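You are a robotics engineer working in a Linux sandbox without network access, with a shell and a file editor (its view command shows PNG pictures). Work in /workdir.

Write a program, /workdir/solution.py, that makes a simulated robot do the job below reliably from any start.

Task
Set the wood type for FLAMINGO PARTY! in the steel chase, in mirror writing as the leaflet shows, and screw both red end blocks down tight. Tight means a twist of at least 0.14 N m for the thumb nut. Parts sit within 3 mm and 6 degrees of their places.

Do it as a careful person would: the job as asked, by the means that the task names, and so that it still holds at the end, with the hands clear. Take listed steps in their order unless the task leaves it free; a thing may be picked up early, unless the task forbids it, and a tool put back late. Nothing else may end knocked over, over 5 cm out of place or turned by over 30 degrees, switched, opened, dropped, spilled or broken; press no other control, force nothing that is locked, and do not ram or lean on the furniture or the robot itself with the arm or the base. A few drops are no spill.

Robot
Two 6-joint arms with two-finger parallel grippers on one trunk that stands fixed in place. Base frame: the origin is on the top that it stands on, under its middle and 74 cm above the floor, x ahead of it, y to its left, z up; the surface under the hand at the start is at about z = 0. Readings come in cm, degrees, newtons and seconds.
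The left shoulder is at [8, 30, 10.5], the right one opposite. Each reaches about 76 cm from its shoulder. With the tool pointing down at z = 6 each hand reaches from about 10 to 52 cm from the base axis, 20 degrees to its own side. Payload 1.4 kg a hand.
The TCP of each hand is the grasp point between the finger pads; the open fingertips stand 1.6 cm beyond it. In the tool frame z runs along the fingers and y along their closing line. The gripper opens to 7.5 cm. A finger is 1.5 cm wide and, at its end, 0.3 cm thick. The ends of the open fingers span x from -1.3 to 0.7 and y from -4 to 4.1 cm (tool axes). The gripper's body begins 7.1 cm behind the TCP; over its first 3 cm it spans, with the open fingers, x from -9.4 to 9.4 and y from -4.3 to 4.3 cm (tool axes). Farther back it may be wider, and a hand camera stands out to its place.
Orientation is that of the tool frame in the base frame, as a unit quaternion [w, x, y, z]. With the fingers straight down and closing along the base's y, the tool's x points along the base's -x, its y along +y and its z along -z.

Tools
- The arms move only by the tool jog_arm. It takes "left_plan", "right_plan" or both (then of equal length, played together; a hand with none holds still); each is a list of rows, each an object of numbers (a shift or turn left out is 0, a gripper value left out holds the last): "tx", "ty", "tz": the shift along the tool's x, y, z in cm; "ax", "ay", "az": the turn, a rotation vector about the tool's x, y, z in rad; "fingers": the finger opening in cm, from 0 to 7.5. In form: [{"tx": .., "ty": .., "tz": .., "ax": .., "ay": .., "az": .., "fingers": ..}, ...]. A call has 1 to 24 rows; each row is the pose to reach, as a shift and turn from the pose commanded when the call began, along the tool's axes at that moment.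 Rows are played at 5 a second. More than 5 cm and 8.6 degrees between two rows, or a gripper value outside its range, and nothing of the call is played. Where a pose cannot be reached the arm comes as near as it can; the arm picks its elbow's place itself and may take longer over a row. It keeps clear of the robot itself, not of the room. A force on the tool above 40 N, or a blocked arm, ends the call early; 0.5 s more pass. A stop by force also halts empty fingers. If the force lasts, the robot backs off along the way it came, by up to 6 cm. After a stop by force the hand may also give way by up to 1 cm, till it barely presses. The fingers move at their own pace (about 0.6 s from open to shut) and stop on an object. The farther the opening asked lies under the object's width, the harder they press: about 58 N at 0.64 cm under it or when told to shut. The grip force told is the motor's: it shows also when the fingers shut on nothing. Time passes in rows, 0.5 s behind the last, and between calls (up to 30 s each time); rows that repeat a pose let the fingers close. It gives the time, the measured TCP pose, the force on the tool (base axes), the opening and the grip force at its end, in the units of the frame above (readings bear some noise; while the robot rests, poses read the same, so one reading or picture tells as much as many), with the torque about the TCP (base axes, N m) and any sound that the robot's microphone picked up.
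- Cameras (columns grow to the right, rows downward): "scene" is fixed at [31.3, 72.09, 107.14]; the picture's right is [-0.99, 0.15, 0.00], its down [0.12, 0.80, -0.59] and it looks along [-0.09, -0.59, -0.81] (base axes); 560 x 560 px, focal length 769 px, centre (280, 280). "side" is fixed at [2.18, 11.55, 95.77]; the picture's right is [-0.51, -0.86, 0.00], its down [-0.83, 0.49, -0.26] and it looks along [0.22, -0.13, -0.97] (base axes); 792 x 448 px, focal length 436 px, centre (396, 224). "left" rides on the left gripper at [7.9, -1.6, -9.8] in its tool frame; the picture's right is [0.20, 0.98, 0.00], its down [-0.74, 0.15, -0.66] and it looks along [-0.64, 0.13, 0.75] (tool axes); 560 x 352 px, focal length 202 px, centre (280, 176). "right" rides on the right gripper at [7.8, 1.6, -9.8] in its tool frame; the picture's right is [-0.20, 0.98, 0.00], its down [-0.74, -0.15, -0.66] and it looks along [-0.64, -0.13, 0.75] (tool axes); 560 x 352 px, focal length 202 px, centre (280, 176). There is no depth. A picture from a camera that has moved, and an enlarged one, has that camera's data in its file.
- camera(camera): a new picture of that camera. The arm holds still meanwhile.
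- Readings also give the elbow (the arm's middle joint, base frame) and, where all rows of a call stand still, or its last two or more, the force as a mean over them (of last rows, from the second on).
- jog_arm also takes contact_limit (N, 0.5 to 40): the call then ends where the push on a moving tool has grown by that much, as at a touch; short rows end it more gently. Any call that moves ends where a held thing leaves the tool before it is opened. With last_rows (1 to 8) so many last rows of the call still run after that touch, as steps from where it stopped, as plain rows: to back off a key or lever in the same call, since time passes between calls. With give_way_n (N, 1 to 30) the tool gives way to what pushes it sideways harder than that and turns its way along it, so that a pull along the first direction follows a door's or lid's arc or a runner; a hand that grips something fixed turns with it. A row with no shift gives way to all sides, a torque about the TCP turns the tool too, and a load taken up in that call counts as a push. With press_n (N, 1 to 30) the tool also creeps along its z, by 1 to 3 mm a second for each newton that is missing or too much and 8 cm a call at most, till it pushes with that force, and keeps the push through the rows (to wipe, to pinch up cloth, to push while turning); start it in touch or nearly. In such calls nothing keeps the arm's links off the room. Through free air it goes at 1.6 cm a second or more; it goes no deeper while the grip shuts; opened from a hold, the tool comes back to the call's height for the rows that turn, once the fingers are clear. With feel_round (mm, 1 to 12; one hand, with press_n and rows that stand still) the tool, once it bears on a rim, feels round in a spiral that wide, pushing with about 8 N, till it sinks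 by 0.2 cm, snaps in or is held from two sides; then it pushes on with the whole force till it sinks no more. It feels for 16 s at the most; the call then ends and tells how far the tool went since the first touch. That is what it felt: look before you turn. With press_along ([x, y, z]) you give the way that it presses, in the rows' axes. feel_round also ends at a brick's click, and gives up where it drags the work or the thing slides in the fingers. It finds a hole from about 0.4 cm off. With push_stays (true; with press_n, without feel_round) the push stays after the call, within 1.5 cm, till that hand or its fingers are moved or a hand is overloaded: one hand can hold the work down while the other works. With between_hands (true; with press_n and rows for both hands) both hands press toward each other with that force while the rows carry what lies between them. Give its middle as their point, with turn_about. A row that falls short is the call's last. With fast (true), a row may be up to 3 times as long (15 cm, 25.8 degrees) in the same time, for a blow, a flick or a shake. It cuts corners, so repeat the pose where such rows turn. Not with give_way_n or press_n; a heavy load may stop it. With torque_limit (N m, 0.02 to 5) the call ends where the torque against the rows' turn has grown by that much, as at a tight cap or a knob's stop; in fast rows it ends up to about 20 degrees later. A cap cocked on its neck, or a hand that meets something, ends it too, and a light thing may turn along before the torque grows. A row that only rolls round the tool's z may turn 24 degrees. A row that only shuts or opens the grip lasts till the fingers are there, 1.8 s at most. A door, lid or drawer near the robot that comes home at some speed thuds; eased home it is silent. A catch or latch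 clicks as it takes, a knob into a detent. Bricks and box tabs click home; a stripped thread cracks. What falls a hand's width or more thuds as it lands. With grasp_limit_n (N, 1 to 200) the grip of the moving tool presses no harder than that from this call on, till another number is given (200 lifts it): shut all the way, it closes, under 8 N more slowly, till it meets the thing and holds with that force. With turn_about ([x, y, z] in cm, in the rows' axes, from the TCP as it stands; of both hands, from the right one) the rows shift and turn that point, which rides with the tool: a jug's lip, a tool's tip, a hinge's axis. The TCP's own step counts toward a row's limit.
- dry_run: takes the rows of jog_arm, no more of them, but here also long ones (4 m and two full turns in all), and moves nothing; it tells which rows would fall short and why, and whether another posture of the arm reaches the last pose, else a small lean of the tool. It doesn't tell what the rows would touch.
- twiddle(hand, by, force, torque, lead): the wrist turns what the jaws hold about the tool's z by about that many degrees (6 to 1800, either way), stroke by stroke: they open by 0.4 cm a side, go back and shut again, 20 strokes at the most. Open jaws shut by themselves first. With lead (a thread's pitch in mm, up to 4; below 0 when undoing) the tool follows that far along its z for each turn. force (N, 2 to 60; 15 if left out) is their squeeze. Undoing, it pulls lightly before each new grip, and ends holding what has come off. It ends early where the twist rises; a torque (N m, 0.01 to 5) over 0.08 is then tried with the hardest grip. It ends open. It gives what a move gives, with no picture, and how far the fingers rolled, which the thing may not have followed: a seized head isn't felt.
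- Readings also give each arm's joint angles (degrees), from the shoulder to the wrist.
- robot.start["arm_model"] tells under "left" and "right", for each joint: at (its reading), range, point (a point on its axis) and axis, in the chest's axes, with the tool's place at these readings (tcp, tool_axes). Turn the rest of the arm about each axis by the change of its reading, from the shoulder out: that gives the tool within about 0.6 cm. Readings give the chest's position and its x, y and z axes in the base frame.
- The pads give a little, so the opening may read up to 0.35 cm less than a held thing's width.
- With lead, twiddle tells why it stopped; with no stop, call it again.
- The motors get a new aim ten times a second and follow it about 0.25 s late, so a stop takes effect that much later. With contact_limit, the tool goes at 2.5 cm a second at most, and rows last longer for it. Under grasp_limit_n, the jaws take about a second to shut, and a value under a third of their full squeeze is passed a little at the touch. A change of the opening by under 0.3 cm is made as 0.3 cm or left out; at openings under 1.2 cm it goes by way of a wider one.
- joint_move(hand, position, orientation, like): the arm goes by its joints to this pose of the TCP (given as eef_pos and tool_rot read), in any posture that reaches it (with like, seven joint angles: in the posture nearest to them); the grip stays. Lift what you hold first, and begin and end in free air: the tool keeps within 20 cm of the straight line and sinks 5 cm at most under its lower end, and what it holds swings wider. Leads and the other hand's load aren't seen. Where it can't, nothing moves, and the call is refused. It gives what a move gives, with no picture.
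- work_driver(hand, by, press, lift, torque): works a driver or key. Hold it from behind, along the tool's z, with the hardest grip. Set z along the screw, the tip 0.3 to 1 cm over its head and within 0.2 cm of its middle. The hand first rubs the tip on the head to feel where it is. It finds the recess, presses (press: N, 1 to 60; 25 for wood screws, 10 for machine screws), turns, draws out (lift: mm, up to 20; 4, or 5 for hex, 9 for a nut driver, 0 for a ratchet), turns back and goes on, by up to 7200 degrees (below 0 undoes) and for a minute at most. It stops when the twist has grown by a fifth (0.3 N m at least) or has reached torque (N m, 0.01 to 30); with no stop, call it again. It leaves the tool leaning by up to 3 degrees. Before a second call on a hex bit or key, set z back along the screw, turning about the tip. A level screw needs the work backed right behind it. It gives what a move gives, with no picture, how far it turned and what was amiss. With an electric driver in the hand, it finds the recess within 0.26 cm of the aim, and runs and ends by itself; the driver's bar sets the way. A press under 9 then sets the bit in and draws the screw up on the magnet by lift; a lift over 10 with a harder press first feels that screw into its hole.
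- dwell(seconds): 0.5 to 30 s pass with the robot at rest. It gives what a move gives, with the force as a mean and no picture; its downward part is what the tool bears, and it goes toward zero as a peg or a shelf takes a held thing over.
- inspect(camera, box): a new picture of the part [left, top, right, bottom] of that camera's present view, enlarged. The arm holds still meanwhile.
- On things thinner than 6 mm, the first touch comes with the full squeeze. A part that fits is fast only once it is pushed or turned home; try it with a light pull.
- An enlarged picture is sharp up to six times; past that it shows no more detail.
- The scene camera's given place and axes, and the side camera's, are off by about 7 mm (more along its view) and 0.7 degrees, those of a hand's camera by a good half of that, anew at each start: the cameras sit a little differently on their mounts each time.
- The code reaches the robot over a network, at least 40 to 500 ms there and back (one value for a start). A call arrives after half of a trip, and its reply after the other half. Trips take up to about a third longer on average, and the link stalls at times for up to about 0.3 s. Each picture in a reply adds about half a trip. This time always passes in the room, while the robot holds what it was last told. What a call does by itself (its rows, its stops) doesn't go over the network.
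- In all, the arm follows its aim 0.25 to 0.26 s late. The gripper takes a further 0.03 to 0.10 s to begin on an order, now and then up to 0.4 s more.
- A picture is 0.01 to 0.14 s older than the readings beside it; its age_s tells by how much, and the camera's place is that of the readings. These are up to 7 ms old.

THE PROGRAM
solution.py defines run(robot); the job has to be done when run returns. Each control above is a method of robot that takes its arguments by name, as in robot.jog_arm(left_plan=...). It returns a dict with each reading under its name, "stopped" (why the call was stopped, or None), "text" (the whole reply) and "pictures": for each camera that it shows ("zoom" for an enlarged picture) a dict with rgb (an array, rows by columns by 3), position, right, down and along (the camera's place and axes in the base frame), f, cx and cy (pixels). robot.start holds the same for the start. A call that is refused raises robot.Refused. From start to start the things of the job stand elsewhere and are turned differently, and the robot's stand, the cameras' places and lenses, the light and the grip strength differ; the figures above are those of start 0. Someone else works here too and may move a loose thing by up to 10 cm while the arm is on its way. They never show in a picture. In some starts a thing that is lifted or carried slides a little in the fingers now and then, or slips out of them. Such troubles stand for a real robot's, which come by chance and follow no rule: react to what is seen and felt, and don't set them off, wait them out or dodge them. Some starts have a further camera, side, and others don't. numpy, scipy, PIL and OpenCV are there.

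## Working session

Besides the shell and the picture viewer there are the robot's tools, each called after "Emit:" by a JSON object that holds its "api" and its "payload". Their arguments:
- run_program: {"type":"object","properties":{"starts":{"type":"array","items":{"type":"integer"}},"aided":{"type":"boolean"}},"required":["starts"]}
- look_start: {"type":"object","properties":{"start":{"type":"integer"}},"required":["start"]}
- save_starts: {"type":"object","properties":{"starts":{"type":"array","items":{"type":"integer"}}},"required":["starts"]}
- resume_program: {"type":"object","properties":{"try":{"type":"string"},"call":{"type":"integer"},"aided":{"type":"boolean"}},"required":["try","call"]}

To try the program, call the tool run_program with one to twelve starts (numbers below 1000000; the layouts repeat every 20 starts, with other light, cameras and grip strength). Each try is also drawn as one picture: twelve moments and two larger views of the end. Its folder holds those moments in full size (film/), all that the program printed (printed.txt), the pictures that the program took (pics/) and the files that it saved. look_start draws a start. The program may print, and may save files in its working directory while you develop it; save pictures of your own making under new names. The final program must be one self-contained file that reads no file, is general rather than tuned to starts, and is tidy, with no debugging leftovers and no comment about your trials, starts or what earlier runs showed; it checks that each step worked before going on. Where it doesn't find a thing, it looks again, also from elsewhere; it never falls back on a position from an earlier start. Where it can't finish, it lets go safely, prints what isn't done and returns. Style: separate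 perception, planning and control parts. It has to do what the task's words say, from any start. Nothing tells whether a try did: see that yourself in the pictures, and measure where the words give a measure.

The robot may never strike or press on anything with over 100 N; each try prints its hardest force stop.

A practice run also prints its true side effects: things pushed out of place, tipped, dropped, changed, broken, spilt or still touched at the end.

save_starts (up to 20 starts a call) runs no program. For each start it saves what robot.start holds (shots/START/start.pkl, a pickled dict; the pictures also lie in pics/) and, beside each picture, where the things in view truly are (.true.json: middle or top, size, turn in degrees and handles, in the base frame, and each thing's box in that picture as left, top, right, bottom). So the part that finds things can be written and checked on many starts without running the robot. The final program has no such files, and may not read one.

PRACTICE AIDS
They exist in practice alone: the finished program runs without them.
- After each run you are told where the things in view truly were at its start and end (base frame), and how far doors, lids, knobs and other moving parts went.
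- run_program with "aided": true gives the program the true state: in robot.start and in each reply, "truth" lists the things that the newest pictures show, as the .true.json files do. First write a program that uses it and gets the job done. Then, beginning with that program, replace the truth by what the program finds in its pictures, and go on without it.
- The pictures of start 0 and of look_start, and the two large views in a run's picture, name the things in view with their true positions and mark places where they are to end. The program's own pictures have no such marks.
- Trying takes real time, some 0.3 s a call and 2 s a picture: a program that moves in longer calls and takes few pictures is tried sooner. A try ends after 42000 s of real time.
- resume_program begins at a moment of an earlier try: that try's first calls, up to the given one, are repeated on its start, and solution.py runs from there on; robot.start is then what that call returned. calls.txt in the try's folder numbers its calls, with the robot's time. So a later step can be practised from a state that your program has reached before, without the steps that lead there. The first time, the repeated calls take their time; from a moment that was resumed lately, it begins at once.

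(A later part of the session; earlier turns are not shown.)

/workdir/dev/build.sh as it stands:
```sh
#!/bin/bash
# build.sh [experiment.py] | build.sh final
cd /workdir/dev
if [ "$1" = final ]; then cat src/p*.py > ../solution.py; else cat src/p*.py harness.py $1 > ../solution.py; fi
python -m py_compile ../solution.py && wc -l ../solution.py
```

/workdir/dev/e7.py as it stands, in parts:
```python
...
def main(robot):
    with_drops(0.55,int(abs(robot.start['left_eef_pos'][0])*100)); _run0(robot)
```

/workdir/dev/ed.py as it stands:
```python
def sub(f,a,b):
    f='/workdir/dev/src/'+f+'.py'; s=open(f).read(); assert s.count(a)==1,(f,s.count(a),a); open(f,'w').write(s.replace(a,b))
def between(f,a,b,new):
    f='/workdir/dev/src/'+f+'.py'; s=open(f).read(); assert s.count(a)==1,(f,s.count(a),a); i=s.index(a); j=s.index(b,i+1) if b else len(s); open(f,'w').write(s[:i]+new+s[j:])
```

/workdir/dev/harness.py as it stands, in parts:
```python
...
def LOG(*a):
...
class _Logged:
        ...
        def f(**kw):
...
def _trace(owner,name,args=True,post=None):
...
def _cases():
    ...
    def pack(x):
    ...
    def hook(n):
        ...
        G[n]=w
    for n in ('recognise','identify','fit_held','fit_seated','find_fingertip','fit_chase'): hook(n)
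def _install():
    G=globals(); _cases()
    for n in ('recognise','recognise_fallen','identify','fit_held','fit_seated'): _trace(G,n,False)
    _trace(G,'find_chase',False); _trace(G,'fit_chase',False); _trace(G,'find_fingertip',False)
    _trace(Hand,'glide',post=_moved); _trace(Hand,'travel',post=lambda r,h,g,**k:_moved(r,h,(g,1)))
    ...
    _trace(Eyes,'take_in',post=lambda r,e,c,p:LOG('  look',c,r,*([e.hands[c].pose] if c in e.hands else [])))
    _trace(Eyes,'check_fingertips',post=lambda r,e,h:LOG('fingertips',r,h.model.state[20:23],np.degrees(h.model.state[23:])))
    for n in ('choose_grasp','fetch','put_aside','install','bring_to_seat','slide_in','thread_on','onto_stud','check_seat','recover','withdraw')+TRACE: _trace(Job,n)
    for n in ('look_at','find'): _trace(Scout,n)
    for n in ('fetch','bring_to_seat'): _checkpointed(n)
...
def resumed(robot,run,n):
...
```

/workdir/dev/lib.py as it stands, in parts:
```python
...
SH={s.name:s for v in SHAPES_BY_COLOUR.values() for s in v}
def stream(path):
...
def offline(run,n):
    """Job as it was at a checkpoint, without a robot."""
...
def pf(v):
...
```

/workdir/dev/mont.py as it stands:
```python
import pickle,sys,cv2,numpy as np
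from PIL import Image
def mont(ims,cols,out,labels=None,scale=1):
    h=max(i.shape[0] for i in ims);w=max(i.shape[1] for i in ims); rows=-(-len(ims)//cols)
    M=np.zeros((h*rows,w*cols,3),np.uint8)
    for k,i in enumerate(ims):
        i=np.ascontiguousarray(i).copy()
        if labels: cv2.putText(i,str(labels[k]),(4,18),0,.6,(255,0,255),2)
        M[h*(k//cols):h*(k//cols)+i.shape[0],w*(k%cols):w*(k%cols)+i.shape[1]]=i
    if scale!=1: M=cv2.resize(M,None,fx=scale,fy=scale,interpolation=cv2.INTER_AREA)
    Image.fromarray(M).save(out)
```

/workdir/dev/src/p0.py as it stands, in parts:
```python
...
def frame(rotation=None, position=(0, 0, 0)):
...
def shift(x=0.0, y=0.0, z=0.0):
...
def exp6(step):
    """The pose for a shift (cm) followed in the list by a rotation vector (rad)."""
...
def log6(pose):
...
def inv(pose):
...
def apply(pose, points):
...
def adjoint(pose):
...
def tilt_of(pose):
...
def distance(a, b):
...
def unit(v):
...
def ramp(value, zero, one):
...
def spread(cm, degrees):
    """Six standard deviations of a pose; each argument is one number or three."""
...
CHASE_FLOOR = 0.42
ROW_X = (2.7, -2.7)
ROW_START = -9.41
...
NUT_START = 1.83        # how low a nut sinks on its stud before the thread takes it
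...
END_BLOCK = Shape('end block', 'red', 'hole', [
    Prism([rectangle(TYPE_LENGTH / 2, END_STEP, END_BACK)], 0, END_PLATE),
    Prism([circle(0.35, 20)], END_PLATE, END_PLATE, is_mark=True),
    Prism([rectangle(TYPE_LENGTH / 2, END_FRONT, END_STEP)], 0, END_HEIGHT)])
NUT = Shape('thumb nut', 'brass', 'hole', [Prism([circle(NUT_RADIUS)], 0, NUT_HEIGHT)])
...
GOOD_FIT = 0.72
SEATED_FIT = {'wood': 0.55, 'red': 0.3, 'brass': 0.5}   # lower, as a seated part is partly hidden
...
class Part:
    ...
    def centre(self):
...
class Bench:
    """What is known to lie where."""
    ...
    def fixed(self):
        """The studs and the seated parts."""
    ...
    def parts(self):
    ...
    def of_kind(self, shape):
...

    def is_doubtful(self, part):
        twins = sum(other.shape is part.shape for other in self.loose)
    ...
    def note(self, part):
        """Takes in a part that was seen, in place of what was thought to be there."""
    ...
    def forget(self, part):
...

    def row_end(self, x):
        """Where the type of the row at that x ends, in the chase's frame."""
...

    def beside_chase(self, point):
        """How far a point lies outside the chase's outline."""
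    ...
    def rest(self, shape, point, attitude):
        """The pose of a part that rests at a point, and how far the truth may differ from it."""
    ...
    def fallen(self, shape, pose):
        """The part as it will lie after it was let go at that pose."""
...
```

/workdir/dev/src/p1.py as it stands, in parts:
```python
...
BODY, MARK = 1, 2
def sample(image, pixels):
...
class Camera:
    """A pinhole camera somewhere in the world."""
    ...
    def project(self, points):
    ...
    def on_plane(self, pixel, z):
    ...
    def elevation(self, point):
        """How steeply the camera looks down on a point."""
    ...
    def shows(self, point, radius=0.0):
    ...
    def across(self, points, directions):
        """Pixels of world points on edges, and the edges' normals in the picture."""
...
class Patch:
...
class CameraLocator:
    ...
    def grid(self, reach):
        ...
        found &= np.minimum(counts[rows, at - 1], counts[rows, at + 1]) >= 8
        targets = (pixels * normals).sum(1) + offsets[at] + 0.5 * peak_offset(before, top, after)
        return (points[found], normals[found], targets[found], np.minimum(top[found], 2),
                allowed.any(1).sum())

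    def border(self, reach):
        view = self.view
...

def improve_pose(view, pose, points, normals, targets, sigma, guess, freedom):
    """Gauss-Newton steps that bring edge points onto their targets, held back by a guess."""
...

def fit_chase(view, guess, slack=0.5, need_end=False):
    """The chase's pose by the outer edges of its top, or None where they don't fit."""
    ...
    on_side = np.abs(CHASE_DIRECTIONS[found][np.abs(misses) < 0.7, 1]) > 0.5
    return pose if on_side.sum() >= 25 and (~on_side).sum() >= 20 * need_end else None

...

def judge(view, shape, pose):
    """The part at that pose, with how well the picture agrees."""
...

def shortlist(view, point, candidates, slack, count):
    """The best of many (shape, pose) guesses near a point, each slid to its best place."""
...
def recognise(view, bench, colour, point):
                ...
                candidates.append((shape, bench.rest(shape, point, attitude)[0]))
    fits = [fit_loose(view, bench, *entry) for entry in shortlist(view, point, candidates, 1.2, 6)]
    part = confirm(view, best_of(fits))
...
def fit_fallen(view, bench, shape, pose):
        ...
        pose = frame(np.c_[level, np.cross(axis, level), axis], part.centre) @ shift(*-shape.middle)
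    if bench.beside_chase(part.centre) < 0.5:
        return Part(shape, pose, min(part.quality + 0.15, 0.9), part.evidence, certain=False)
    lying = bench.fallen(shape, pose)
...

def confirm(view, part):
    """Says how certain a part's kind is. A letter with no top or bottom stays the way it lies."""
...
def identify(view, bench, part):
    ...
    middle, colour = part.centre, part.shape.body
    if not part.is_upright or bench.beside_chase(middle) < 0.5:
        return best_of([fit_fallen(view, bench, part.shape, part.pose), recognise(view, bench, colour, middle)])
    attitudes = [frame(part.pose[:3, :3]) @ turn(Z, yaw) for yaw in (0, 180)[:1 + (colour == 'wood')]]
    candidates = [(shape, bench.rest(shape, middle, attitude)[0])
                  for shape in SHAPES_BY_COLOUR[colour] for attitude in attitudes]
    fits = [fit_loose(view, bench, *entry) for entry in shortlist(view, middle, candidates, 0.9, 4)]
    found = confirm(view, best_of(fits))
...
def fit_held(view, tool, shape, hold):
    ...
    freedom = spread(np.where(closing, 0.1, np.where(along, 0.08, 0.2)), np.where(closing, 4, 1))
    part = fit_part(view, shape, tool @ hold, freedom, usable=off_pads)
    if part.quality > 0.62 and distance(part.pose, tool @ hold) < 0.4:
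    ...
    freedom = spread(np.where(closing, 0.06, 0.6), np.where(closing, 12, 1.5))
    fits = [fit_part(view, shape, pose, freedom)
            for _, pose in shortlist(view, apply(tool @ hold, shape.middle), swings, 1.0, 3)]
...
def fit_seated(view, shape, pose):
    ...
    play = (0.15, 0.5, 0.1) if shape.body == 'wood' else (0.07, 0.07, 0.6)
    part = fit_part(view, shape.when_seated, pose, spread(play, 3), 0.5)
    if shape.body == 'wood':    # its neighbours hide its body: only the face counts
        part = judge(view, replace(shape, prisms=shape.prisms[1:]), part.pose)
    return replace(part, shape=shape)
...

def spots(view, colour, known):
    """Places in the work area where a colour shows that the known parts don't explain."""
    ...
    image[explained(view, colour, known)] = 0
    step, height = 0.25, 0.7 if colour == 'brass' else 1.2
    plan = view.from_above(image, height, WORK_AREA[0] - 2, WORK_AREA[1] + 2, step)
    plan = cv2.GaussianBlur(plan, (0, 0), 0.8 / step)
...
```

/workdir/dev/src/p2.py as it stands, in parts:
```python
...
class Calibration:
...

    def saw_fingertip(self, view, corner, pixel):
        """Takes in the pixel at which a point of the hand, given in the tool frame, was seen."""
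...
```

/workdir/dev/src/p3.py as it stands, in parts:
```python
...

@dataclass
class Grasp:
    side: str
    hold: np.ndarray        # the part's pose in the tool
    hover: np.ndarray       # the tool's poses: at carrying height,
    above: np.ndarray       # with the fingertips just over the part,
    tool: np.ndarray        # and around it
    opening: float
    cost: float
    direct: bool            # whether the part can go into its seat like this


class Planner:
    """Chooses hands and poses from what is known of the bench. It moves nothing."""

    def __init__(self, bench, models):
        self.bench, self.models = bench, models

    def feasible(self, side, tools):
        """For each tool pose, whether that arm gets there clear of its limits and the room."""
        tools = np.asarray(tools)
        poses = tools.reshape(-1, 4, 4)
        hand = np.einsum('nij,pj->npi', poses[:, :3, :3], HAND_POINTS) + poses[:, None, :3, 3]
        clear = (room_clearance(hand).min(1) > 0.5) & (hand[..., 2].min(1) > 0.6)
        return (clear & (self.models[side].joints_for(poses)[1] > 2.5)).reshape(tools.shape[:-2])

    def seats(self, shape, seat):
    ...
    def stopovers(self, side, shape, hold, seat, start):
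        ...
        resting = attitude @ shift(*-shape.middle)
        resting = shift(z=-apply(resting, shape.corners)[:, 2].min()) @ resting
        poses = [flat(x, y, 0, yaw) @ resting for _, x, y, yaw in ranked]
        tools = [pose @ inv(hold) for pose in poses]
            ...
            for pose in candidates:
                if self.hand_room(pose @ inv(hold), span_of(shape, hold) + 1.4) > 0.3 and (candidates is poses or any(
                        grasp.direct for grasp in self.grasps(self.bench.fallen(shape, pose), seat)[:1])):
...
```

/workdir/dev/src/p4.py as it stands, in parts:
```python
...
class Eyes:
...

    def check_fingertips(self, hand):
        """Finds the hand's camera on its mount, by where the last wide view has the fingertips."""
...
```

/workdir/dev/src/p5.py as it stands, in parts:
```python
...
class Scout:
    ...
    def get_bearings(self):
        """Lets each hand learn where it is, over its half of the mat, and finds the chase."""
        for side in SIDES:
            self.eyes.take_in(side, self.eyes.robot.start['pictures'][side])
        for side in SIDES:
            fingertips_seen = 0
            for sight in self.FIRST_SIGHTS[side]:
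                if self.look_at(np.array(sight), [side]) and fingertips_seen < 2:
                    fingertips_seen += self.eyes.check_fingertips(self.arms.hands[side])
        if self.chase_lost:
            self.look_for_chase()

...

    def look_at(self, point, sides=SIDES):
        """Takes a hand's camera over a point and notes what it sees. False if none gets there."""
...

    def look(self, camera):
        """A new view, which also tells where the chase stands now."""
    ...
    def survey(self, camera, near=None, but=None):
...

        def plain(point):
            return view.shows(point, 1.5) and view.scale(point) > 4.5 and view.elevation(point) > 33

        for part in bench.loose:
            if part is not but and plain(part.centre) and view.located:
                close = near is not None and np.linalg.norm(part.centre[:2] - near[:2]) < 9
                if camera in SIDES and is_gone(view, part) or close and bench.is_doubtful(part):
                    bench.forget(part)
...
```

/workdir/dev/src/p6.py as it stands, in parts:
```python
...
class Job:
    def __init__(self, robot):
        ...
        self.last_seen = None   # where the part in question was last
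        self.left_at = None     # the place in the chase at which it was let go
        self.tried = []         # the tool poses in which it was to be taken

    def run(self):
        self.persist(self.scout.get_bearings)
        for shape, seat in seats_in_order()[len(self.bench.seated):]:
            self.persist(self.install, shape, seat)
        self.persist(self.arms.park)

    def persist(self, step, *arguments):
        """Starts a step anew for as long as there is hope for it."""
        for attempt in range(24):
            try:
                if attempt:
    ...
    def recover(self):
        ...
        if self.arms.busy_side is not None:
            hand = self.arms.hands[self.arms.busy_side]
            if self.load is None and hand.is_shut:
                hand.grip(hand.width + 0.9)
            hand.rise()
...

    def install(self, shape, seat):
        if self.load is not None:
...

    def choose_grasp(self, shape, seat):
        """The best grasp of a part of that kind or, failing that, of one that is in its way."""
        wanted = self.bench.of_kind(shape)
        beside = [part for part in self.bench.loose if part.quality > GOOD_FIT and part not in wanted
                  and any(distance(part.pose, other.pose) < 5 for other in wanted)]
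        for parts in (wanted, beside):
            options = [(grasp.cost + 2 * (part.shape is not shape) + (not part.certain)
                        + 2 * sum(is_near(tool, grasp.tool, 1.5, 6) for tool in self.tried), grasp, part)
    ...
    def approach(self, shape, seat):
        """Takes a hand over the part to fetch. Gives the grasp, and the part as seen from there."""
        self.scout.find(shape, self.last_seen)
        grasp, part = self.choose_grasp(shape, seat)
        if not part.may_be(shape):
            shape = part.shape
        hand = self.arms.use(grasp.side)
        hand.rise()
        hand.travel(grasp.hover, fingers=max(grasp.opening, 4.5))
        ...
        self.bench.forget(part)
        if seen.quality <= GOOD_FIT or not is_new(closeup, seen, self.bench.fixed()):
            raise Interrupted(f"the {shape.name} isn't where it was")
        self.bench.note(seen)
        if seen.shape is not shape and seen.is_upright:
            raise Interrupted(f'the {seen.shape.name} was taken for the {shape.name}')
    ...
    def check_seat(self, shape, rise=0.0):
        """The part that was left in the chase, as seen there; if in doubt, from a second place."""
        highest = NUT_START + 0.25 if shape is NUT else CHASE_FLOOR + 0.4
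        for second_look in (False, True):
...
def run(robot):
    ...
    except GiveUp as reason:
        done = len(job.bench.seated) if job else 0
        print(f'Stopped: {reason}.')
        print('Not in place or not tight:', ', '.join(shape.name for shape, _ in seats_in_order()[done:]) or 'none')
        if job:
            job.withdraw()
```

```bash
cd /workdir/dev; cat > /tmp/e.py <<'E'
from ed import *
# ---- joint fits
between('p1','def improve_pose(','def fit_chase(','''@dataclass
class Matches:
    """Points on a thing's edges, and where a view has them along their normals in the picture."""
    view: View
    points: np.ndarray
    normals: np.ndarray
    targets: np.ndarray

    def misses(self, pose):
        return self.targets - (self.view.project(apply(pose, self.points)) * self.normals).sum(1)


def improve_pose(pose, all_matches, sigma, guess, freedom):
    """Gauss-Newton steps that bring edge points onto their targets, held back by a guess."""
    prior = np.diag(1 / freedom ** 2)
    for _ in range(3):
        information, gradient = prior, prior @ log6(inv(pose) @ guess)
        for matches in all_matches:
            misses, pull = matches.misses(pose), matches.view.pull(pose, matches.points, matches.normals)
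            weighted = pull.T * robust_weights(misses, sigma) / 8   # neighbouring points err alike
            information, gradient = information + weighted @ pull, gradient + weighted @ misses
        pose = pose @ exp6(np.linalg.solve(information, gradient))
    return pose


''')
between('p1','''        targets = (pixels * normals).sum(1) + offsets
        pose, misses = improve_pose(view''','''    return pose if on_side''','''        targets = (pixels * normals).sum(1) + offsets
        matches = Matches(view, CHASE_POINTS[found], normals[found], targets[found])
        pose = improve_pose(pose, [matches], reach / 6, guess, freedom)
    on_side = np.abs(CHASE_DIRECTIONS[found][np.abs(matches.misses(pose)) < 0.7, 1]) > 0.5
''')
between('p1','def judge(','def shortlist(','''def judge(views, shape, pose):
    """The part at that pose, with how well the pictures agree."""
    scale, verdicts = 40, []
    for view in views:
        patch = Patch(view, shape, apply(pose, shape.middle), 1.3 * shape.radius + 0.2, scale)
        cover = patch.coverage(shape, pose)
        (body, mark), (body_area, mark_area) = (cover * patch.votes).sum((0, 1)), cover.sum((0, 1))
        quality = min((body + mark) / (body_area + mark_area + 1), (mark + 20) / (mark_area + 20) + 0.4)
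        verdicts.append((quality, (body + mark) / scale ** 2))
    return Part(shape, pose, *np.mean(verdicts, 0))


def match_edges(view, shape, pose, reach, usable):
    """Finds those of a part's usable edges that should show in a view; None if hardly any do."""
    points, directions = (column[usable] for column in shape.edges)
    drawn = view.draw(shape, pose)
    pixels, normals = view.across(apply(pose, points), directions @ pose[:3, :3].T)
    behind, ahead = (drawn[tuple(np.int32((pixels + k * normals + 0.5).clip(0, view.size - 1)).T[::-1])]
                     for k in (-1.6, 1.6))
    visible = behind != ahead
    if visible.sum() < 12:
        return None
    points, pixels, normals = points[visible], pixels[visible], normals[visible]
    sides = {name: 1.0 * (behind[visible] == label) - (ahead[visible] == label)
             for name, label in ((shape.body, BODY), (shape.mark, MARK))}
    offsets, found = find_edges(view, pixels, normals, sides, reach)
    targets = (pixels * normals).sum(1) + offsets
    return Matches(view, points[found], normals[found], targets[found])


def fit_part(views, shape, guess, freedom, slack=0.3, usable=slice(None)):
    """Moves a part from a guess till its edges lie on those in the pictures."""
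    pose, first = guess, max(3, np.ceil(slack * views[0].scale(apply(guess, shape.middle))))
    for reach in (first, max(3, first // 1.5), max(3, first // 3), 3, 2):
        matches = [match_edges(view, shape, pose, reach, usable) for view in views]
        pose = improve_pose(pose, list(filter(None, matches)), reach / 4, guess, freedom)
    return judge(views, shape, pose)


''')
between('p1','''    fits = [fit_loose(view, bench, *entry) for entry in shortlist(view, point, candidates, 1.2, 6)]''','def confirm(','''    fits = [fit_loose([view], bench, *entry) for entry in shortlist(view, point, candidates, 1.2, 6)]
    part = confirm(view, best_of(fits))
    missing = bench.missing(colour, point)
    if part.quality >= GOOD_FIT + 0.1 or not 0 < len(missing) <= 3:
        return part
    on_mat, on_chase, on_type = (view.on_plane(view.project(point), z) for z in (1.0, 2.0, 3.7))
    middles = [on_mat if bench.beside_chase(on_chase) > 1 else on_chase]
    if any(np.linalg.norm(other.centre[:2] - on_type[:2]) < 2 for other in bench.fixed()):
        middles.append(on_type)
    return best_of([part] + [recognise_fallen([view], bench, missing, middle) for middle in middles])


def recognise_fallen(views, bench, shapes, middle):
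    """A part of one of these kinds in any attitude, also where it lies on the chase or its type."""
    candidates = [(shape, shift(*middle) @ attitude @ shift(*-shape.middle))
                  for shape in shapes for attitude in ALL_ATTITUDES]
    fits = [fit_fallen(views, bench, *entry) for view in views for entry in shortlist(view, middle, candidates, 1.2, 10)]
    fits += [fit_fallen(views, bench, part.shape, part.pose) for part in sorted(fits, key=merit)[-4:]]
    return best_of(fits)


def fit_fallen(views, bench, shape, pose, freedom=spread(0.7, 15)):
    """Fits a part that may lean on anything. On the chase, some of it is likely to be hidden."""
    part = fit_part(views, shape, pose, freedom, 0.45)
    pose = part.pose
    if shape is NUT:
        axis = pose[:3, 2] * np.sign(pose[2, 2])
        level = unit(np.cross(Z + 1e-3 * X, axis))
        pose = frame(np.c_[level, np.cross(axis, level), axis], part.centre) @ shift(*-shape.middle)
    if bench.beside_chase(part.centre) < 0.5:
        return Part(shape, pose, min(part.quality + 0.15, 0.9), part.evidence, certain=False)
    lying = bench.fallen(shape, pose)
    middle = views[0].on_plane(views[0].project(part.centre), lying.centre[2])
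    resting = fit_loose(views, bench, shape, shift(*(middle - lying.centre)) @ lying.pose)
    return replace(resting if resting.quality > part.quality - 0.06 else replace(part, pose=pose), certain=False)


def fit_loose(views, bench, shape, pose):
    """Fits a loose part, given that it rests on something."""
    return fit_part(views, shape, *bench.rest(shape, apply(pose, shape.middle), frame(pose[:3, :3])))


def reconstruct(views, bench, part):
    """How a part that has gone astray truly lies, by views from several sides."""
    colour, others = part.shape.body, [other for other in bench.parts() if other is not part]
    grid = np.mgrid[-2:2:0.2, -2:2:0.2, 0.2:4.4:0.2].reshape(3, -1).T + part.centre * (1, 1, 0)
    votes = sum(sample(cv2.GaussianBlur(unexplained(view, colour, others), (0, 0), 0.7 * view.scale(part.centre)),
                       view.project(grid)) for view in views)
    middle = grid[np.argmax(votes - 0.02 * np.linalg.norm(grid - part.centre, axis=1))]
    found = recognise_fallen(views, bench, bench.missing(colour, part.centre)[:4] or [part.shape], middle)
    return replace(confirm(views[0], found), certain=False) if found.is_upright else found


''')
between('p1','''    if not part.is_upright or bench.beside_chase(middle) < 0.5:''','''    attitudes = [frame(part''','''    if bench.is_astray(part):
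        return fit_fallen([view], bench, part.shape, part.pose, spread(0.04, 1))
''')
sub('p1','fits = [fit_loose(view, bench, *entry) for entry in shortlist(view, middle','fits = [fit_loose([view], bench, *entry) for entry in shortlist(view, middle')
sub('p1','fit_part(view, shape, tool @ hold','fit_part([view], shape, tool @ hold')
sub('p1','fits = [fit_part(view, shape, pose, freedom)','fits = [fit_part([view], shape, pose, freedom)')
sub('p1','fit_part(view, shape.when_seated','fit_part([view], shape.when_seated')
sub('p1','judge(view, replace(','judge([view], replace(')
between('p1','def spots(','''    step, height''','''def unexplained(view, colour, known):
    """How much each pixel looks like a part of that colour, other than the known ones."""
    image = view.colours[colour].copy()
    if colour == 'wood':
        image += view.colours['ink'] * ramp(cv2.blur(image, (7, 7)), 0.15, 0.4)
    image[explained(view, colour, known)] = 0
    return image


def spots(view, colour, known):
    """Places in the work area where a colour shows that the known parts don't explain."""
''')
sub('p1','plan = view.from_above(image, height,','plan = view.from_above(unexplained(view, colour, known), height,')
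sub('p0','''    def is_doubtful(self, part):''','''    def is_on_chase(self, part):
        return self.beside_chase(part.centre) < 0.5

    def is_astray(self, part):
        """True for a part that has toppled or lies on the chase: one view can't tell its pose."""
        return self.is_on_chase(part) or not part.certain and tilt_of(part.pose) > 10

    def is_doubtful(self, part):''')
sub('p1','''    if bench.beside_chase(part.centre) < 0.5:
        return Part(''','''    if bench.is_on_chase(part):
        return Part(''')
E
python /tmp/e.py; cat > t50.py <<'E'
from lib import *
j,seat=offline('024_start9',515); l=j.load
print(pf(l.hold),l.span,pf(levelled(l.hold)))
att=levelled(l.hold); sh=l.shape
resting = att @ shift(*-sh.middle); resting = shift(z=-apply(resting, sh.corners)[:, 2].min()) @ resting
tool=resting@inv(l.hold); print(pf(tool),apply(tool,finger_points(l.span+1.4))[:,2].min(),apply(tool,HAND_POINTS)[:,2].min())
E
python t50.py; python t45.py 019_start8
```

```text
[-0.17 1.15 1.24 y136.0 t90.0] 2.290000000000002 [0.00 0.00 0.00 y0.0 t90.0]
[-0.99 0.00 1.38 y-0.0 t44.0] -0.22282243989617578 1.8814682745957136
 changed recognise 21 thumb nut q0.57 e0.0 [12.08  8.2   0.92] yaw 147.1 tilt 65.5 -> thumb nut q0.65 e1.3 [12.22  8.11  0.91] yaw 146.8 tilt 65.1
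019_start8 42 q mean new/old [0.92 0.87] min [0.65 0.57]Traceback (most recent call last):
  File "/tmp/e.py", line 1, in <module>
    from ed import *
ModuleNotFoundError: No module named 'ed'
```

```bash
cd /workdir/dev; export PYTHONPATH=/workdir/dev; python /tmp/e.py; cat > /tmp/e.py <<'E'
from ed import *
# ---- stopovers: never lower than the fingers allow
sub('p3','''        resting = shift(z=-apply(resting, shape.corners)[:, 2].min()) @ resting
''','''        opening = span_of(shape, hold) + 1.4
        resting = shift(z=max(-apply(resting, shape.corners)[:, 2].min(),
                              0.25 - apply(resting @ inv(hold), finger_points(opening))[:, 2].min())) @ resting
''')
sub('p3','self.hand_room(pose @ inv(hold), span_of(shape, hold) + 1.4) > 0.3','self.hand_room(pose @ inv(hold), opening) > 0.3')
# ---- fingertips by consensus
between('p4','    def check_fingertips(','\n\n\n','''    def check_fingertips(self, hand, sightings):
        """Finds the hand's camera on its mount, by where the last wide view has the fingertips.

        sightings holds, for each finger still wanted, the directions in which its tip was seen
        before. As something dark behind a tip can mislead, only two that agree count.
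        """
        x, beyond_pad, z = FINGERTIP_CORNER
        for sign, earlier in list(sightings.items()):
            corner = np.array([x, sign * (hand.width / 2 + beyond_pad), z])
            view = self.closeup(apply(hand.pose, corner), 2.2, 70)
            pixel = find_fingertip(view, view.project(apply(hand.pose, corner)))
            if pixel is None:
                continue
            direction = (pixel - view.centre) / view.focal
            twin = next((old for old in earlier if np.linalg.norm(old - direction) < 0.008), None)
            if twin is not None and hand.model.saw_fingertip(corner, (twin + direction) / 2):
                del sightings[sign]
            earlier.append(direction)''')
between('p2','    def saw_fingertip(',None,'''    def saw_fingertip(self, corner, direction):
        """Takes in where the camera, at a focal length of one, has a point given in the tool frame."""
        own = Camera((1, 1), 1.0, (0, 0), self.mount)
        jacobian = np.zeros((2, 26))
        jacobian[:, self.MOUNT] = -own.pull(np.eye(4), np.array([corner] * 2), np.eye(2)) @ adjoint(own.pose)
        noise = np.eye(2) * (0.025 * own.scale(corner)) ** 2
        return self.correct(direction - own.project(corner), jacobian, noise, 30)


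''')
between('p5','''        for side in SIDES:
            fingertips_seen''','''        if self.chase_lost:
            self.look_for''','''        for side in SIDES:
            sights, sightings = self.FIRST_SIGHTS[side], {-1: [], 1: []}
            for count, sight in enumerate([*sights, *self.MORE_SIGHTS]):
                if (count < len(sights) or sightings) and self.look_at(np.array(sight), [side]):
                    self.eyes.check_fingertips(self.arms.hands[side], sightings)
''')
between('p5','    def look_at(','    def look(','''    def go_over(self, point, sides=SIDES, earlier=()):
        """Takes a hand's camera over a point, on another side of it than those earlier views.

        Gives that hand's side, or None if none gets there.
        """
        def cost(side, rank, pose):
            effort = 3 * self.planner.awkwardness(side, pose) + (side != self.arms.busy_side)
            if not earlier:
                return effort + rank
            ray = unit((pose @ self.arms.hands[side].model.mount)[:3, 3] - np.r_[point[:2], 0])
            change = min(np.linalg.norm(unit(ray[:2]) - unit(view.pose[:2, 3] - point[:2])) for view in earlier)
            return effort - 6 * change + 15 * abs(ray[2] - 0.83)

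        options = [(side, rank, pose) for side in sides
                   for rank, pose in enumerate(self.planner.viewpoints(side, point)[:None if earlier else 4])]
        for side, _, pose in sorted(options, key=lambda option: cost(*option))[:12]:
            hand = self.arms.use(side)
            if hand.can_reach(pose):
                hand.rise()
                hand.travel(pose, fingers=None if hand.is_shut else 7.5)
                return side
        return None

    def look_at(self, point, sides=SIDES):
        """Notes what a hand's camera sees from over a point. False if none gets there."""
        side = self.go_over(point, sides)
        if side is not None:
            self.survey(side, near=point)
        return side is not None

    def walk_round(self, point):
        """Views of a point from up to three sides; each is given while the camera is still there."""
        views = []
        for _ in range(3):
            side = self.go_over(point, earlier=views)
            if side is not None:
                views.append(self.look(side))
                yield views[-1]

    def examine(self, part):
        """Finds out how a part lies that has gone astray, or that it isn't there."""
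        closeups = [self.eyes.closeup(part.centre, part.shape.radius + 2, 40)
                    for view in self.walk_round(part.centre) if view.located]
        found = reconstruct(closeups, self.bench, part) if closeups else part
        self.bench.forget(part)
        if any(is_new(closeup, found, self.bench.fixed()) for closeup in closeups):
            self.bench.note(found)

    def is_seated(self, shape, place):
        """The part at that place in the chase as the last view has it, or None if it isn't there."""
        pose = self.bench.chase @ place
        part = fit_seated(self.eyes.closeup(apply(pose, shape.middle), shape.radius + 0.4, 70), shape, pose)
        highest = NUT_START + 0.25 if shape is NUT else CHASE_FLOOR + 0.4
        fits = part.quality > SEATED_FIT[shape.body] and part.pose[2, 3] < highest and tilt_of(part.pose) < 8
        return part if fits else None

    def proofread(self):
        """Checks the type of the rows that are still open. Gives a place where it was upset, or None."""
        bench = self.bench
        doubtful = [entry for x in ROW_X for entry in bench.row(x) if bench.row(x)[-1][0] is not END_BLOCK]
        if not doubtful:
            return None
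        for view in self.walk_round(apply(bench.chase, np.mean([place[:3, 3] for _, place in doubtful], 0))):
            doubtful = [entry for entry in doubtful if not (view.located and self.is_seated(*entry))]
            if not doubtful:
                return None
        for shape, place in doubtful:
            bench.unbook(place)
        return apply(bench.chase, doubtful[0][1][:3, 3])

''')
sub('p5','''        def plain(point):
            return view.shows(point, 1.5) and view.scale(point) > 4.5 and view.elevation(point) > 33
''','''        def plain(point):
            if camera in SIDES and self.arms.hands[camera].is_shut:
                load = apply(self.arms.hands[camera].pose, Z * FINGER_REACH)
                if np.linalg.norm(view.project(point) - view.project(load)) < 3.5 * view.scale(load):
                    return False
            return view.shows(point, 1.5) and view.scale(point) > 4.5 and view.elevation(point) > 33
''')
between('p0','    def row_end(','    def beside_chase(','''    def unbook(self, place):
        """Counts the block at that place as gone, and those after it in its row as loose."""
        later = [entry for entry in self.row(place[0, 3]) if entry[1][1, 3] > place[1, 3] - 0.1]
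        self.seated = [entry for entry in self.seated if not any(entry is other for other in later)]
        self.loose += [Part(shape, self.chase @ pose, certain=False) for shape, pose in later if pose is not place]

    def has_seated(self, shape, seat):
        return any(kind is shape and distance(place, seat) < 2 for kind, place in self.seated)

    def row(self, x):
        """The blocks that are seated in the row at that x, from its closed end on."""
        return [entry for entry in self.seated if abs(entry[1][0, 3] - x) < 1 and entry[0] is not NUT]

    def row_end(self, x):
        """Where the type of the row at that x ends, in the chase's frame."""
        return max((place[1, 3] + shape.width / 2 for shape, place in self.row(x)), default=ROW_START)

''')
sub('p3','''    def feasible(self, side, tools):''','''    def open_seats(self):
        return [entry for entry in seats_in_order() if not self.bench.has_seated(*entry)]

    def feasible(self, side, tools):''')
# ---- job
between('p6','    def run(self):','    def persist(','''    def run(self):
        self.persist(self.scout.get_bearings)
        for _ in range(2 * len(seats_in_order())):
            if self.planner.open_seats():
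                self.persist(self.install_next)
        if self.planner.open_seats():
            raise GiveUp("the type doesn't stay in place")
        self.persist(self.arms.park)

''')
sub('p6','''        self.tried = []         # the tool poses in which it was to be taken
''','''        self.tried = []         # the tool poses in which it was to be taken
        self.upset = False      # whether something went wrong near the set type
''')
sub('p6','''            hand = self.arms.hands[self.arms.busy_side]
            if self.load is None and hand.is_shut:''','''            hand = self.arms.hands[self.arms.busy_side]
            self.upset |= self.bench.beside_chase(hand.pose[:3, 3]) < 2
            if self.load is None and hand.is_shut:''')
between('p6','    def install(self','        if shape is NUT:','''    def install_next(self):
        shape, seat = self.planner.open_seats()[0]
        if self.load is not None:
            self.put_aside(seat)
        if self.left_at is None and (self.upset or shape is END_BLOCK):
            self.last_seen = next(point for point in (self.scout.proofread(), self.last_seen, None))
            self.upset = False
        self.install(*self.planner.open_seats()[0])

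    def install(self, shape, seat):
        if self.left_at is None:
            self.fetch(shape, seat)
            if self.load.shape is not shape:
                raise Interrupted(f'the {self.load.shape.name} is in the way')
            self.bring_to_seat(seat)
''')
sub('p6','''            self.last_seen = next(point for point in (self.scout.proofread(), self.last_seen, None))
''','''            self.scout.proofread()
''')
sub('p5','''Gives a place where it was upset, or None."""''','''What is out of place counts as loose again."""''')
sub('p5','''        if not doubtful:
            return None
        for view''','''        if not doubtful:
            return
        for view''')
sub('p5','''            if not doubtful:
                return None
        for shape, place in doubtful:
            bench.unbook(place)
        return apply(bench.chase, doubtful[0][1][:3, 3])
''','''            if not doubtful:
                return
        for _, place in doubtful:
            bench.unbook(place)
''')
between('p0','    def unbook(','    def has_seated(','''    def unbook(self, place):
        """Counts the block at that place, and those after it in its row, as loose again."""
        later = [entry for entry in self.row(place[0, 3]) if entry[1][1, 3] >= place[1, 3]]
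        self.seated = [entry for entry in self.seated if not any(entry is other for other in later)]
        self.loose += [Part(shape, self.chase @ pose, certain=False) for shape, pose in later]

''')
between('p6','    def choose_grasp(','''            options = [(grasp.cost''','''    def choose_grasp(self, shape, seat):
        """The best grasp of a part of that kind, or of one that is in its way."""
        wanted = self.bench.of_kind(shape)
        beside = [part for part in self.bench.loose if part.quality > GOOD_FIT and part not in wanted
                  and any(distance(part.pose, other.pose) < 5 for other in wanted)]
        for parts in (self.bench.strays()[-1:], wanted, beside):
''')
sub('p0','''    def is_astray(self, part):''','''    def strays(self):
        """The loose parts that lie on the chase, from the rows' closed ends on."""
        parts = [part for part in self.loose if part.quality > GOOD_FIT and self.is_on_chase(part)]
        return sorted(parts, key=lambda part: part.centre @ self.chase[:3, 1])

    def is_astray(self, part):''')
sub('p6','''        self.scout.find(shape, self.last_seen)
        grasp, part''','''        self.scout.find(shape, self.last_seen)
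        for part in dict.fromkeys(self.bench.of_kind(shape) + self.bench.strays()[-1:]):
            if self.bench.is_astray(part):
                self.last_seen = part.centre
                self.scout.examine(part)
        grasp, part''')
sub('p6','if seen.quality <= GOOD_FIT or not is_new(closeup, seen, self.bench.fixed()):','''astray = self.bench.is_astray(part)
        if seen.quality <= GOOD_FIT - 0.2 * astray or not (astray or is_new(closeup, seen, self.bench.fixed())):''')
sub('p6','''        self.bench.note(seen)
        if seen.shape is not shape and seen.is_upright:''','''        self.bench.note(seen)
        if seen.shape is not shape and seen.is_upright and not astray:''')
between('p6','''        highest = NUT_START + 0.25 if''','''        self.left_at = None
        raise Interrupted(f"the {shape.name} isn't in its''','''        place = shift(z=rise) @ self.left_at
        self.scout.look(self.arms.busy_side)
        part = self.scout.is_seated(shape, place)
        if part is None:
            self.scout.look_for_chase()
            views = self.scout.walk_round(apply(self.bench.chase, place[:3, 3]))
            part = next(filter(None, (self.scout.is_seated(shape, place) for _ in islice(views, 2))), None)
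        if part is not None:
            return part
''')
sub('p6','''if in doubt, from a second place."""''','''if in doubt, from other places."""''')
between('p6','''        done = len(job.bench''','''        if job:
            job.withdraw''','''        print(f'Stopped: {reason}.')
        left = job.planner.open_seats() if job else seats_in_order()
        print('Not in place or not tight:', ', '.join(shape.name for shape, _ in left) or 'none')
''')
E
python /tmp/e.py; sed -i 's/is_seated/see_seated/g' src/p5.py src/p6.py; ./build.sh e0.py; python t45.py 019_start8; sed -n '/def approach/,/def fetch/p' src/p6.py; cat e6.py e2.py
```

```text
2547 ../solution.py
    def approach(self, shape, seat):
        """Takes a hand over the part to fetch. Gives the grasp, and the part as seen from there."""
        self.scout.find(shape, self.last_seen)
        for part in dict.fromkeys(self.bench.of_kind(shape) + self.bench.strays()[-1:]):
            if self.bench.is_astray(part):
                self.last_seen = part.centre
                self.scout.examine(part)
        grasp, part = self.choose_grasp(shape, seat)
        if not part.may_be(shape):
            shape = part.shape
        hand = self.arms.use(grasp.side)
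        hand.rise()
        hand.travel(grasp.hover, fingers=max(grasp.opening, 4.5))
        self.last_seen = part.centre
        self.scout.survey(hand.side, but=part)
        closeup = self.eyes.closeup(part.centre, shape.radius + 0.8, 60)
        seen = identify(closeup, self.bench, part)
        self.bench.forget(part)
        astray = self.bench.is_astray(part)
        if seen.quality <= GOOD_FIT - 0.2 * astray or not (astray or is_new(closeup, seen, self.bench.fixed())):
            raise Interrupted(f"the {shape.name} isn't where it was")
        self.bench.note(seen)
        if seen.shape is not shape and seen.is_upright and not astray:
            raise Interrupted(f'the {seen.shape.name} was taken for the {shape.name}')
        options = [option for option in self.planner.grasps(seen, seat, hand.side) if option.side == hand.side
                   and option.cost < grasp.cost + 2 and is_near(option.tool, grasp.tool, 2, 15)]
        if not options:
            raise Interrupted(f'the {shape.name} needs another grasp')
        return min(options, key=lambda option: option.cost + angle_between(option.tool, grasp.tool) / 2), seen

    def fetch(self, shape, seat):
def main(robot):
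    j,seat=resumed(robot,RUN,CALL)
    for shape,seat in seats_in_order()[len(j.bench.seated):][:COUNT]:
        j.persist(j.install,shape,seat)
    j.arms.park()
def main(robot):
    j=Job(robot); j.scout.get_bearings()
    for shape,seat in seats_in_order()[16:]: j.install(shape,seat)
    j.arms.park()Traceback (most recent call last):
  File "/workdir/dev/t45.py", line 1, in <module>
    from lib import *
  File "/workdir/dev/lib.py", line 3, in <module>
    for _f in sorted(glob.glob(_d+'/src/p*.py')): exec(compile(open(_f).read(),_f,'exec'))
                                                  ~~~~^^^^^^^^^^^^^^^^^^^^^^^^^^^^^^^^^^^^
  File "/workdir/dev/src/p0.py", line 16, in <module>
    import cv2
ModuleNotFoundError: No module named 'cv2'
```

```bash
cd /workdir/dev; python t45.py 019_start8; cat > t51.py <<'E'
from lib import *
for pat in sys.argv[1:]:
  for d in sorted(glob.glob('/workdir/runs/'+pat+'*')):
    seen={}
    if not os.path.exists(d+'/ckpt.pkl'): continue
    for n,c in stream(d+'/ckpt.pkl'):
        b=Bench(c['chase'],[Part(SH[k],**p) for k,p in c['loose']])
        for p in b.loose:
            if b.is_astray(p): seen.setdefault(f'{p.shape.name} q{p.quality:.2f} {pf(p.pose)} {"CH" if b.is_on_chase(p) else ""}',[]).append(n)
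    print(d[-11:],'; '.join(f'{k} {v[0]}-{v[-1]}' for k,v in list(seen.items())[:7]))
E
python t51.py 013 017 019
```

```text
 changed recognise 21 thumb nut q0.57 e0.0 [12.08  8.2   0.92] yaw 147.1 tilt 65.5 -> thumb nut q0.65 e1.3 [12.22  8.11  0.91] yaw 146.8 tilt 65.1
 changed identify 426 balloon q0.96 e0.0 [-15.82  26.59   0.45] yaw 50.3 tilt 112.3 -> balloon q0.76 e4.7 [-16.93  26.36   1.69] yaw 169.7 tilt 179.9
019_start8 42 q mean new/old [0.92 0.87] min [0.65 0.57]
/013_start1 
013_start18 thumb nut q0.54 [15.26 13.60 -0.33 y5.6 t34.7]  39-978
/013_start3 
/013_start7 
/017_start4 
/017_start6 
/017_start8 balloon q0.82 [-17.19 26.53 1.32 y-41.7 t23.6]  303-469
/017_start9 thumb nut q0.46 [14.34 -2.26 0.51 y81.6 t47.6]  210-336
/019_start4 balloon q0.63 [-10.16 23.35 1.14 y33.8 t86.3]  42-205
/019_start6 
/019_start8 balloon q0.86 [-17.11 26.56 1.43 y128.1 t20.6]  248-419; balloon q0.96 [-15.82 26.59 0.45 y-12.0 t67.7]  427-427; balloon q0.90 [-11.60 16.54 0.82 y-29.7 t90.0]  462-462
/019_start9 thumb nut q0.58 [14.28 -2.31 0.58 y81.8 t47.8]  320-940; O q0.50 [-0.71 2.83 0.33 y3.2 t4.4] CH 766-940; Y q0.69 [-6.49 1.25 0.90 y-5.2 t4.1] CH 766-940; thumb nut q0.90 [0.61 6.89 0.86 y-137.8 t34.9]  766-766; thumb nut q0.83 [0.04 7.22 1.90 y-138.0 t39.0] CH 782-782; thumb nut q0.90 [-0.30 7.57 1.82 y53.6 t2.0] CH 791-791; balloon q0.84 [-6.20 3.58 0.70 y-7.2 t5.8] CH 803-940
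```

```bash
cd /workdir/dev; python - <<'E'
from ed import *
sub('p0','''        parts = [part for part in self.loose if part.quality > GOOD_FIT and self.is_on_chase(part)]
''','''        parts = [part for part in self.loose
                 if part.quality > GOOD_FIT and self.is_on_chase(part) and self.wanted(part.shape) > 0]
''')
sub('p6','''        self.bench.forget(part)
        astray = self.bench.is_astray(part)
''','''        astray = self.bench.is_astray(part)
        self.bench.forget(part)
''')
s=open('harness.py').read()
s=s.replace("for n in ('recognise','recognise_fallen','identify'","for n in ('recognise','reconstruct','identify'")
s=s.replace("lambda r,e,h:LOG('fingertips',r,","lambda r,e,h,s:LOG('fingertips',list(s),")
s=s.replace("for n in ('look_at','find'): _trace(Scout,n)","for n in ('look_at','find','proofread'): _trace(Scout,n)\n    _trace(Bench,'unbook')")
s=s.replace("    for n in ('recognise','identify','fit_held','fit_seated','find_fingertip','fit_chase'): hook(n)","""    for n in ('recognise','identify','fit_held','fit_seated','find_fingertip','fit_chase'): hook(n)
    rc=G['reconstruct']
    def w(views,b,p):
        A=[[(v.n,v.pose,v.gain) for v in views],pack(b),[q is p for q in b.loose]]; r=rc(views,b,p); _pk.dump(('reconstruct',views[0].n,views[0].pose,views[0].gain,A,pack(r)),f); f.flush(); return r
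    G['reconstruct']=w""")
s=s.replace("    for n in ('choose_grasp','fetch','put_aside','install','bring_to_seat'","    for n in ('choose_grasp','fetch','put_aside','install','bring_to_seat'")
open('harness.py','w').write(s)
open('e6.py','w').write('''def main(robot):
    j,seat=resumed(robot,RUN,CALL)
    for _ in range(COUNT):
        if j.planner.open_seats(): j.persist(j.install_next)
    j.arms.park()
''')
E
sed -i 's/with_drops(0.55/with_drops(0.45/' e7.py; ./build.sh e7.py; python -m pyflakes ../solution.py 2>&1 | head
```

```text
2566 ../solution.py
python3.13: No module named pyflakes
```

Emit:
{"api": "run_program", "payload": {"starts": [9,12]}}

```text
start 9: the program ran to its end; ended at 880 s after 563 calls; force stops 0; side effects: none; picture: runs/025_start9/film.png
truly, at the start (base frame, cm): type chase middle [31.2, -4.3, 1.7], turned -90.0 degrees; letter block middle [26.7, -26.6, 1.8], turned -90.0 degrees; letter block middle [33.7, -21.0, 1.8], turned -90.0 degrees; letter block middle [40.7, 17.6, 1.8], turned -90.0 degrees; letter block middle [33.7, -26.6, 1.8], turned -90.0 degrees; letter block middle [40.7, 12.0, 1.8], turned -90.0 degrees; letter block middle [33.7, -32.2, 1.8], turned -90.0 degrees; letter block middle [40.7, -26.6, 1.8], turned -90.0 degrees; letter block middle [33.7, 17.6, 1.8], turned -90.0 degrees; flamingo block middle [33.7, 23.2, 1.8], turned -90.0 degrees; letter block middle [26.7, 12.0, 1.8], turned -90.0 degrees; letter block middle [16.7, -33.9, 1.2], turned -78.0 degrees; letter block middle [33.7, 12.0, 1.8], turned -90.0 degrees; letter block middle [26.7, -21.0, 1.8], turned -90.0 degrees; letter block middle [26.7, 23.2, 1.8], turned -90.0 degrees; exclamation block middle [40.7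, -21.0, 1.8], turned -90.0 degrees
truly, at the end (base frame, cm): type chase middle [31.1, -4.3, 1.7], turned -90.0 degrees; letter block middle [33.8, -12.9, 2.2], turned -90.0 degrees; letter block middle [33.8, -11.4, 2.2], turned -90.0 degrees; letter block middle [33.8, -9.6, 2.2], turned -90.0 degrees; letter block middle [33.8, -7.6, 2.2], turned -90.0 degrees; letter block middle [33.8, -5.9, 2.2], turned 90.0 degrees; letter block middle [33.9, -4.4, 2.2], turned -90.0 degrees; letter block middle [33.8, -2.5, 2.2], turned -90.0 degrees; letter block middle [33.9, -0.5, 2.2], turned -90.0 degrees; flamingo block middle [33.0, -5.5, 4.5], turned -116.0 degrees; letter block middle [26.7, 12.0, 1.8], turned -90.0 degrees; letter block middle [16.7, -33.9, 1.2], turned -78.0 degrees; letter block middle [33.7, 12.0, 1.8], turned -90.0 degrees; letter block middle [26.7, -21.0, 1.8], turned -90.0 degrees; letter block middle [26.7, 23.2, 1.8], turned -90.0 degrees; exclamation block middle [40.7, -21.0, 1.8], turned -90.0 degrees
Stopped: the I can't be found.
Not in place or not tight: I, N, G, O, flamingo, P, A, R, T, Y, !, balloon, end block, end block, thumb nut, thumb nut
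calls 563 t 880.0 cpu 187

start 12: the program ran to its end; ended at 1975 s after 1220 calls; force stops 0; side effects: none; picture: runs/025_start12/film.png
truly, at the start (base frame, cm): type chase middle [30.8, -4.3, 1.7], turned -91.0 degrees; letter block middle [26.1, -26.6, 1.8], turned -91.0 degrees; letter block middle [33.1, -21.0, 1.8], turned -91.0 degrees; letter block middle [40.6, 17.5, 1.8], turned -91.0 degrees; letter block middle [33.1, -26.6, 1.8], turned -91.0 degrees; letter block middle [49.3, 4.7, 1.8], turned 153.0 degrees; letter block middle [33.0, -32.2, 1.8], turned -91.0 degrees; letter block middle [40.1, -26.7, 1.8], turned -91.0 degrees; letter block middle [33.6, 17.6, 1.8], turned -91.0 degrees; flamingo block middle [33.7, 23.2, 1.8], turned -91.0 degrees; letter block middle [26.5, 12.0, 1.8], turned -91.0 degrees; letter block middle [27.7, -35.3, 1.8], turned -128.0 degrees; letter block middle [33.5, 12.0, 1.8], turned -91.0 degrees; letter block middle [26.1, -21.0, 1.8], turned -91.0 degrees; letter block middle [26.7, 23.2, 1.8], turned -91.0 degrees; exclamation block middle [40.1, -21.1, 1.8], turned -91.0 degrees
truly, at the end (base frame, cm): type chase middle [30.8, -4.3, 1.7], turned -91.0 degrees; letter block middle [33.4, -13.0, 2.2], turned -91.0 degrees; letter block middle [33.4, -11.4, 2.2], turned -91.0 degrees; letter block middle [33.4, -9.6, 2.2], turned -91.0 degrees; letter block middle [33.4, -7.6, 2.2], turned -91.0 degrees; letter block middle [33.5, -6.0, 2.2], turned 89.0 degrees; letter block middle [33.5, -4.5, 2.2], turned -91.0 degrees; letter block middle [33.5, -2.6, 2.2], turned -91.0 degrees; letter block middle [39.8, -8.6, 1.8], turned -91.0 degrees; flamingo block middle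 [39.6, -14.7, 1.8], turned -91.0 degrees; letter block middle [26.5, 12.0, 1.8], turned -91.0 degrees; letter block middle [22.3, -25.5, 1.8], turned -95.0 degrees; letter block middle [33.5, 12.0, 1.8], turned -91.0 degrees; letter block middle [26.1, -21.0, 1.8], turned -91.0 degrees; letter block middle [26.7, 23.2, 1.8], turned -91.0 degrees; exclamation block middle [40.1, -21.1, 1.8], turned -91.0 degrees
Stopped: no hand can take the N.
Not in place or not tight: N, G, O, flamingo, P, A, R, T, Y, !, balloon, end block, end block, thumb nut, thumb nut
calls 1220 t 1975.3 cpu 647
```

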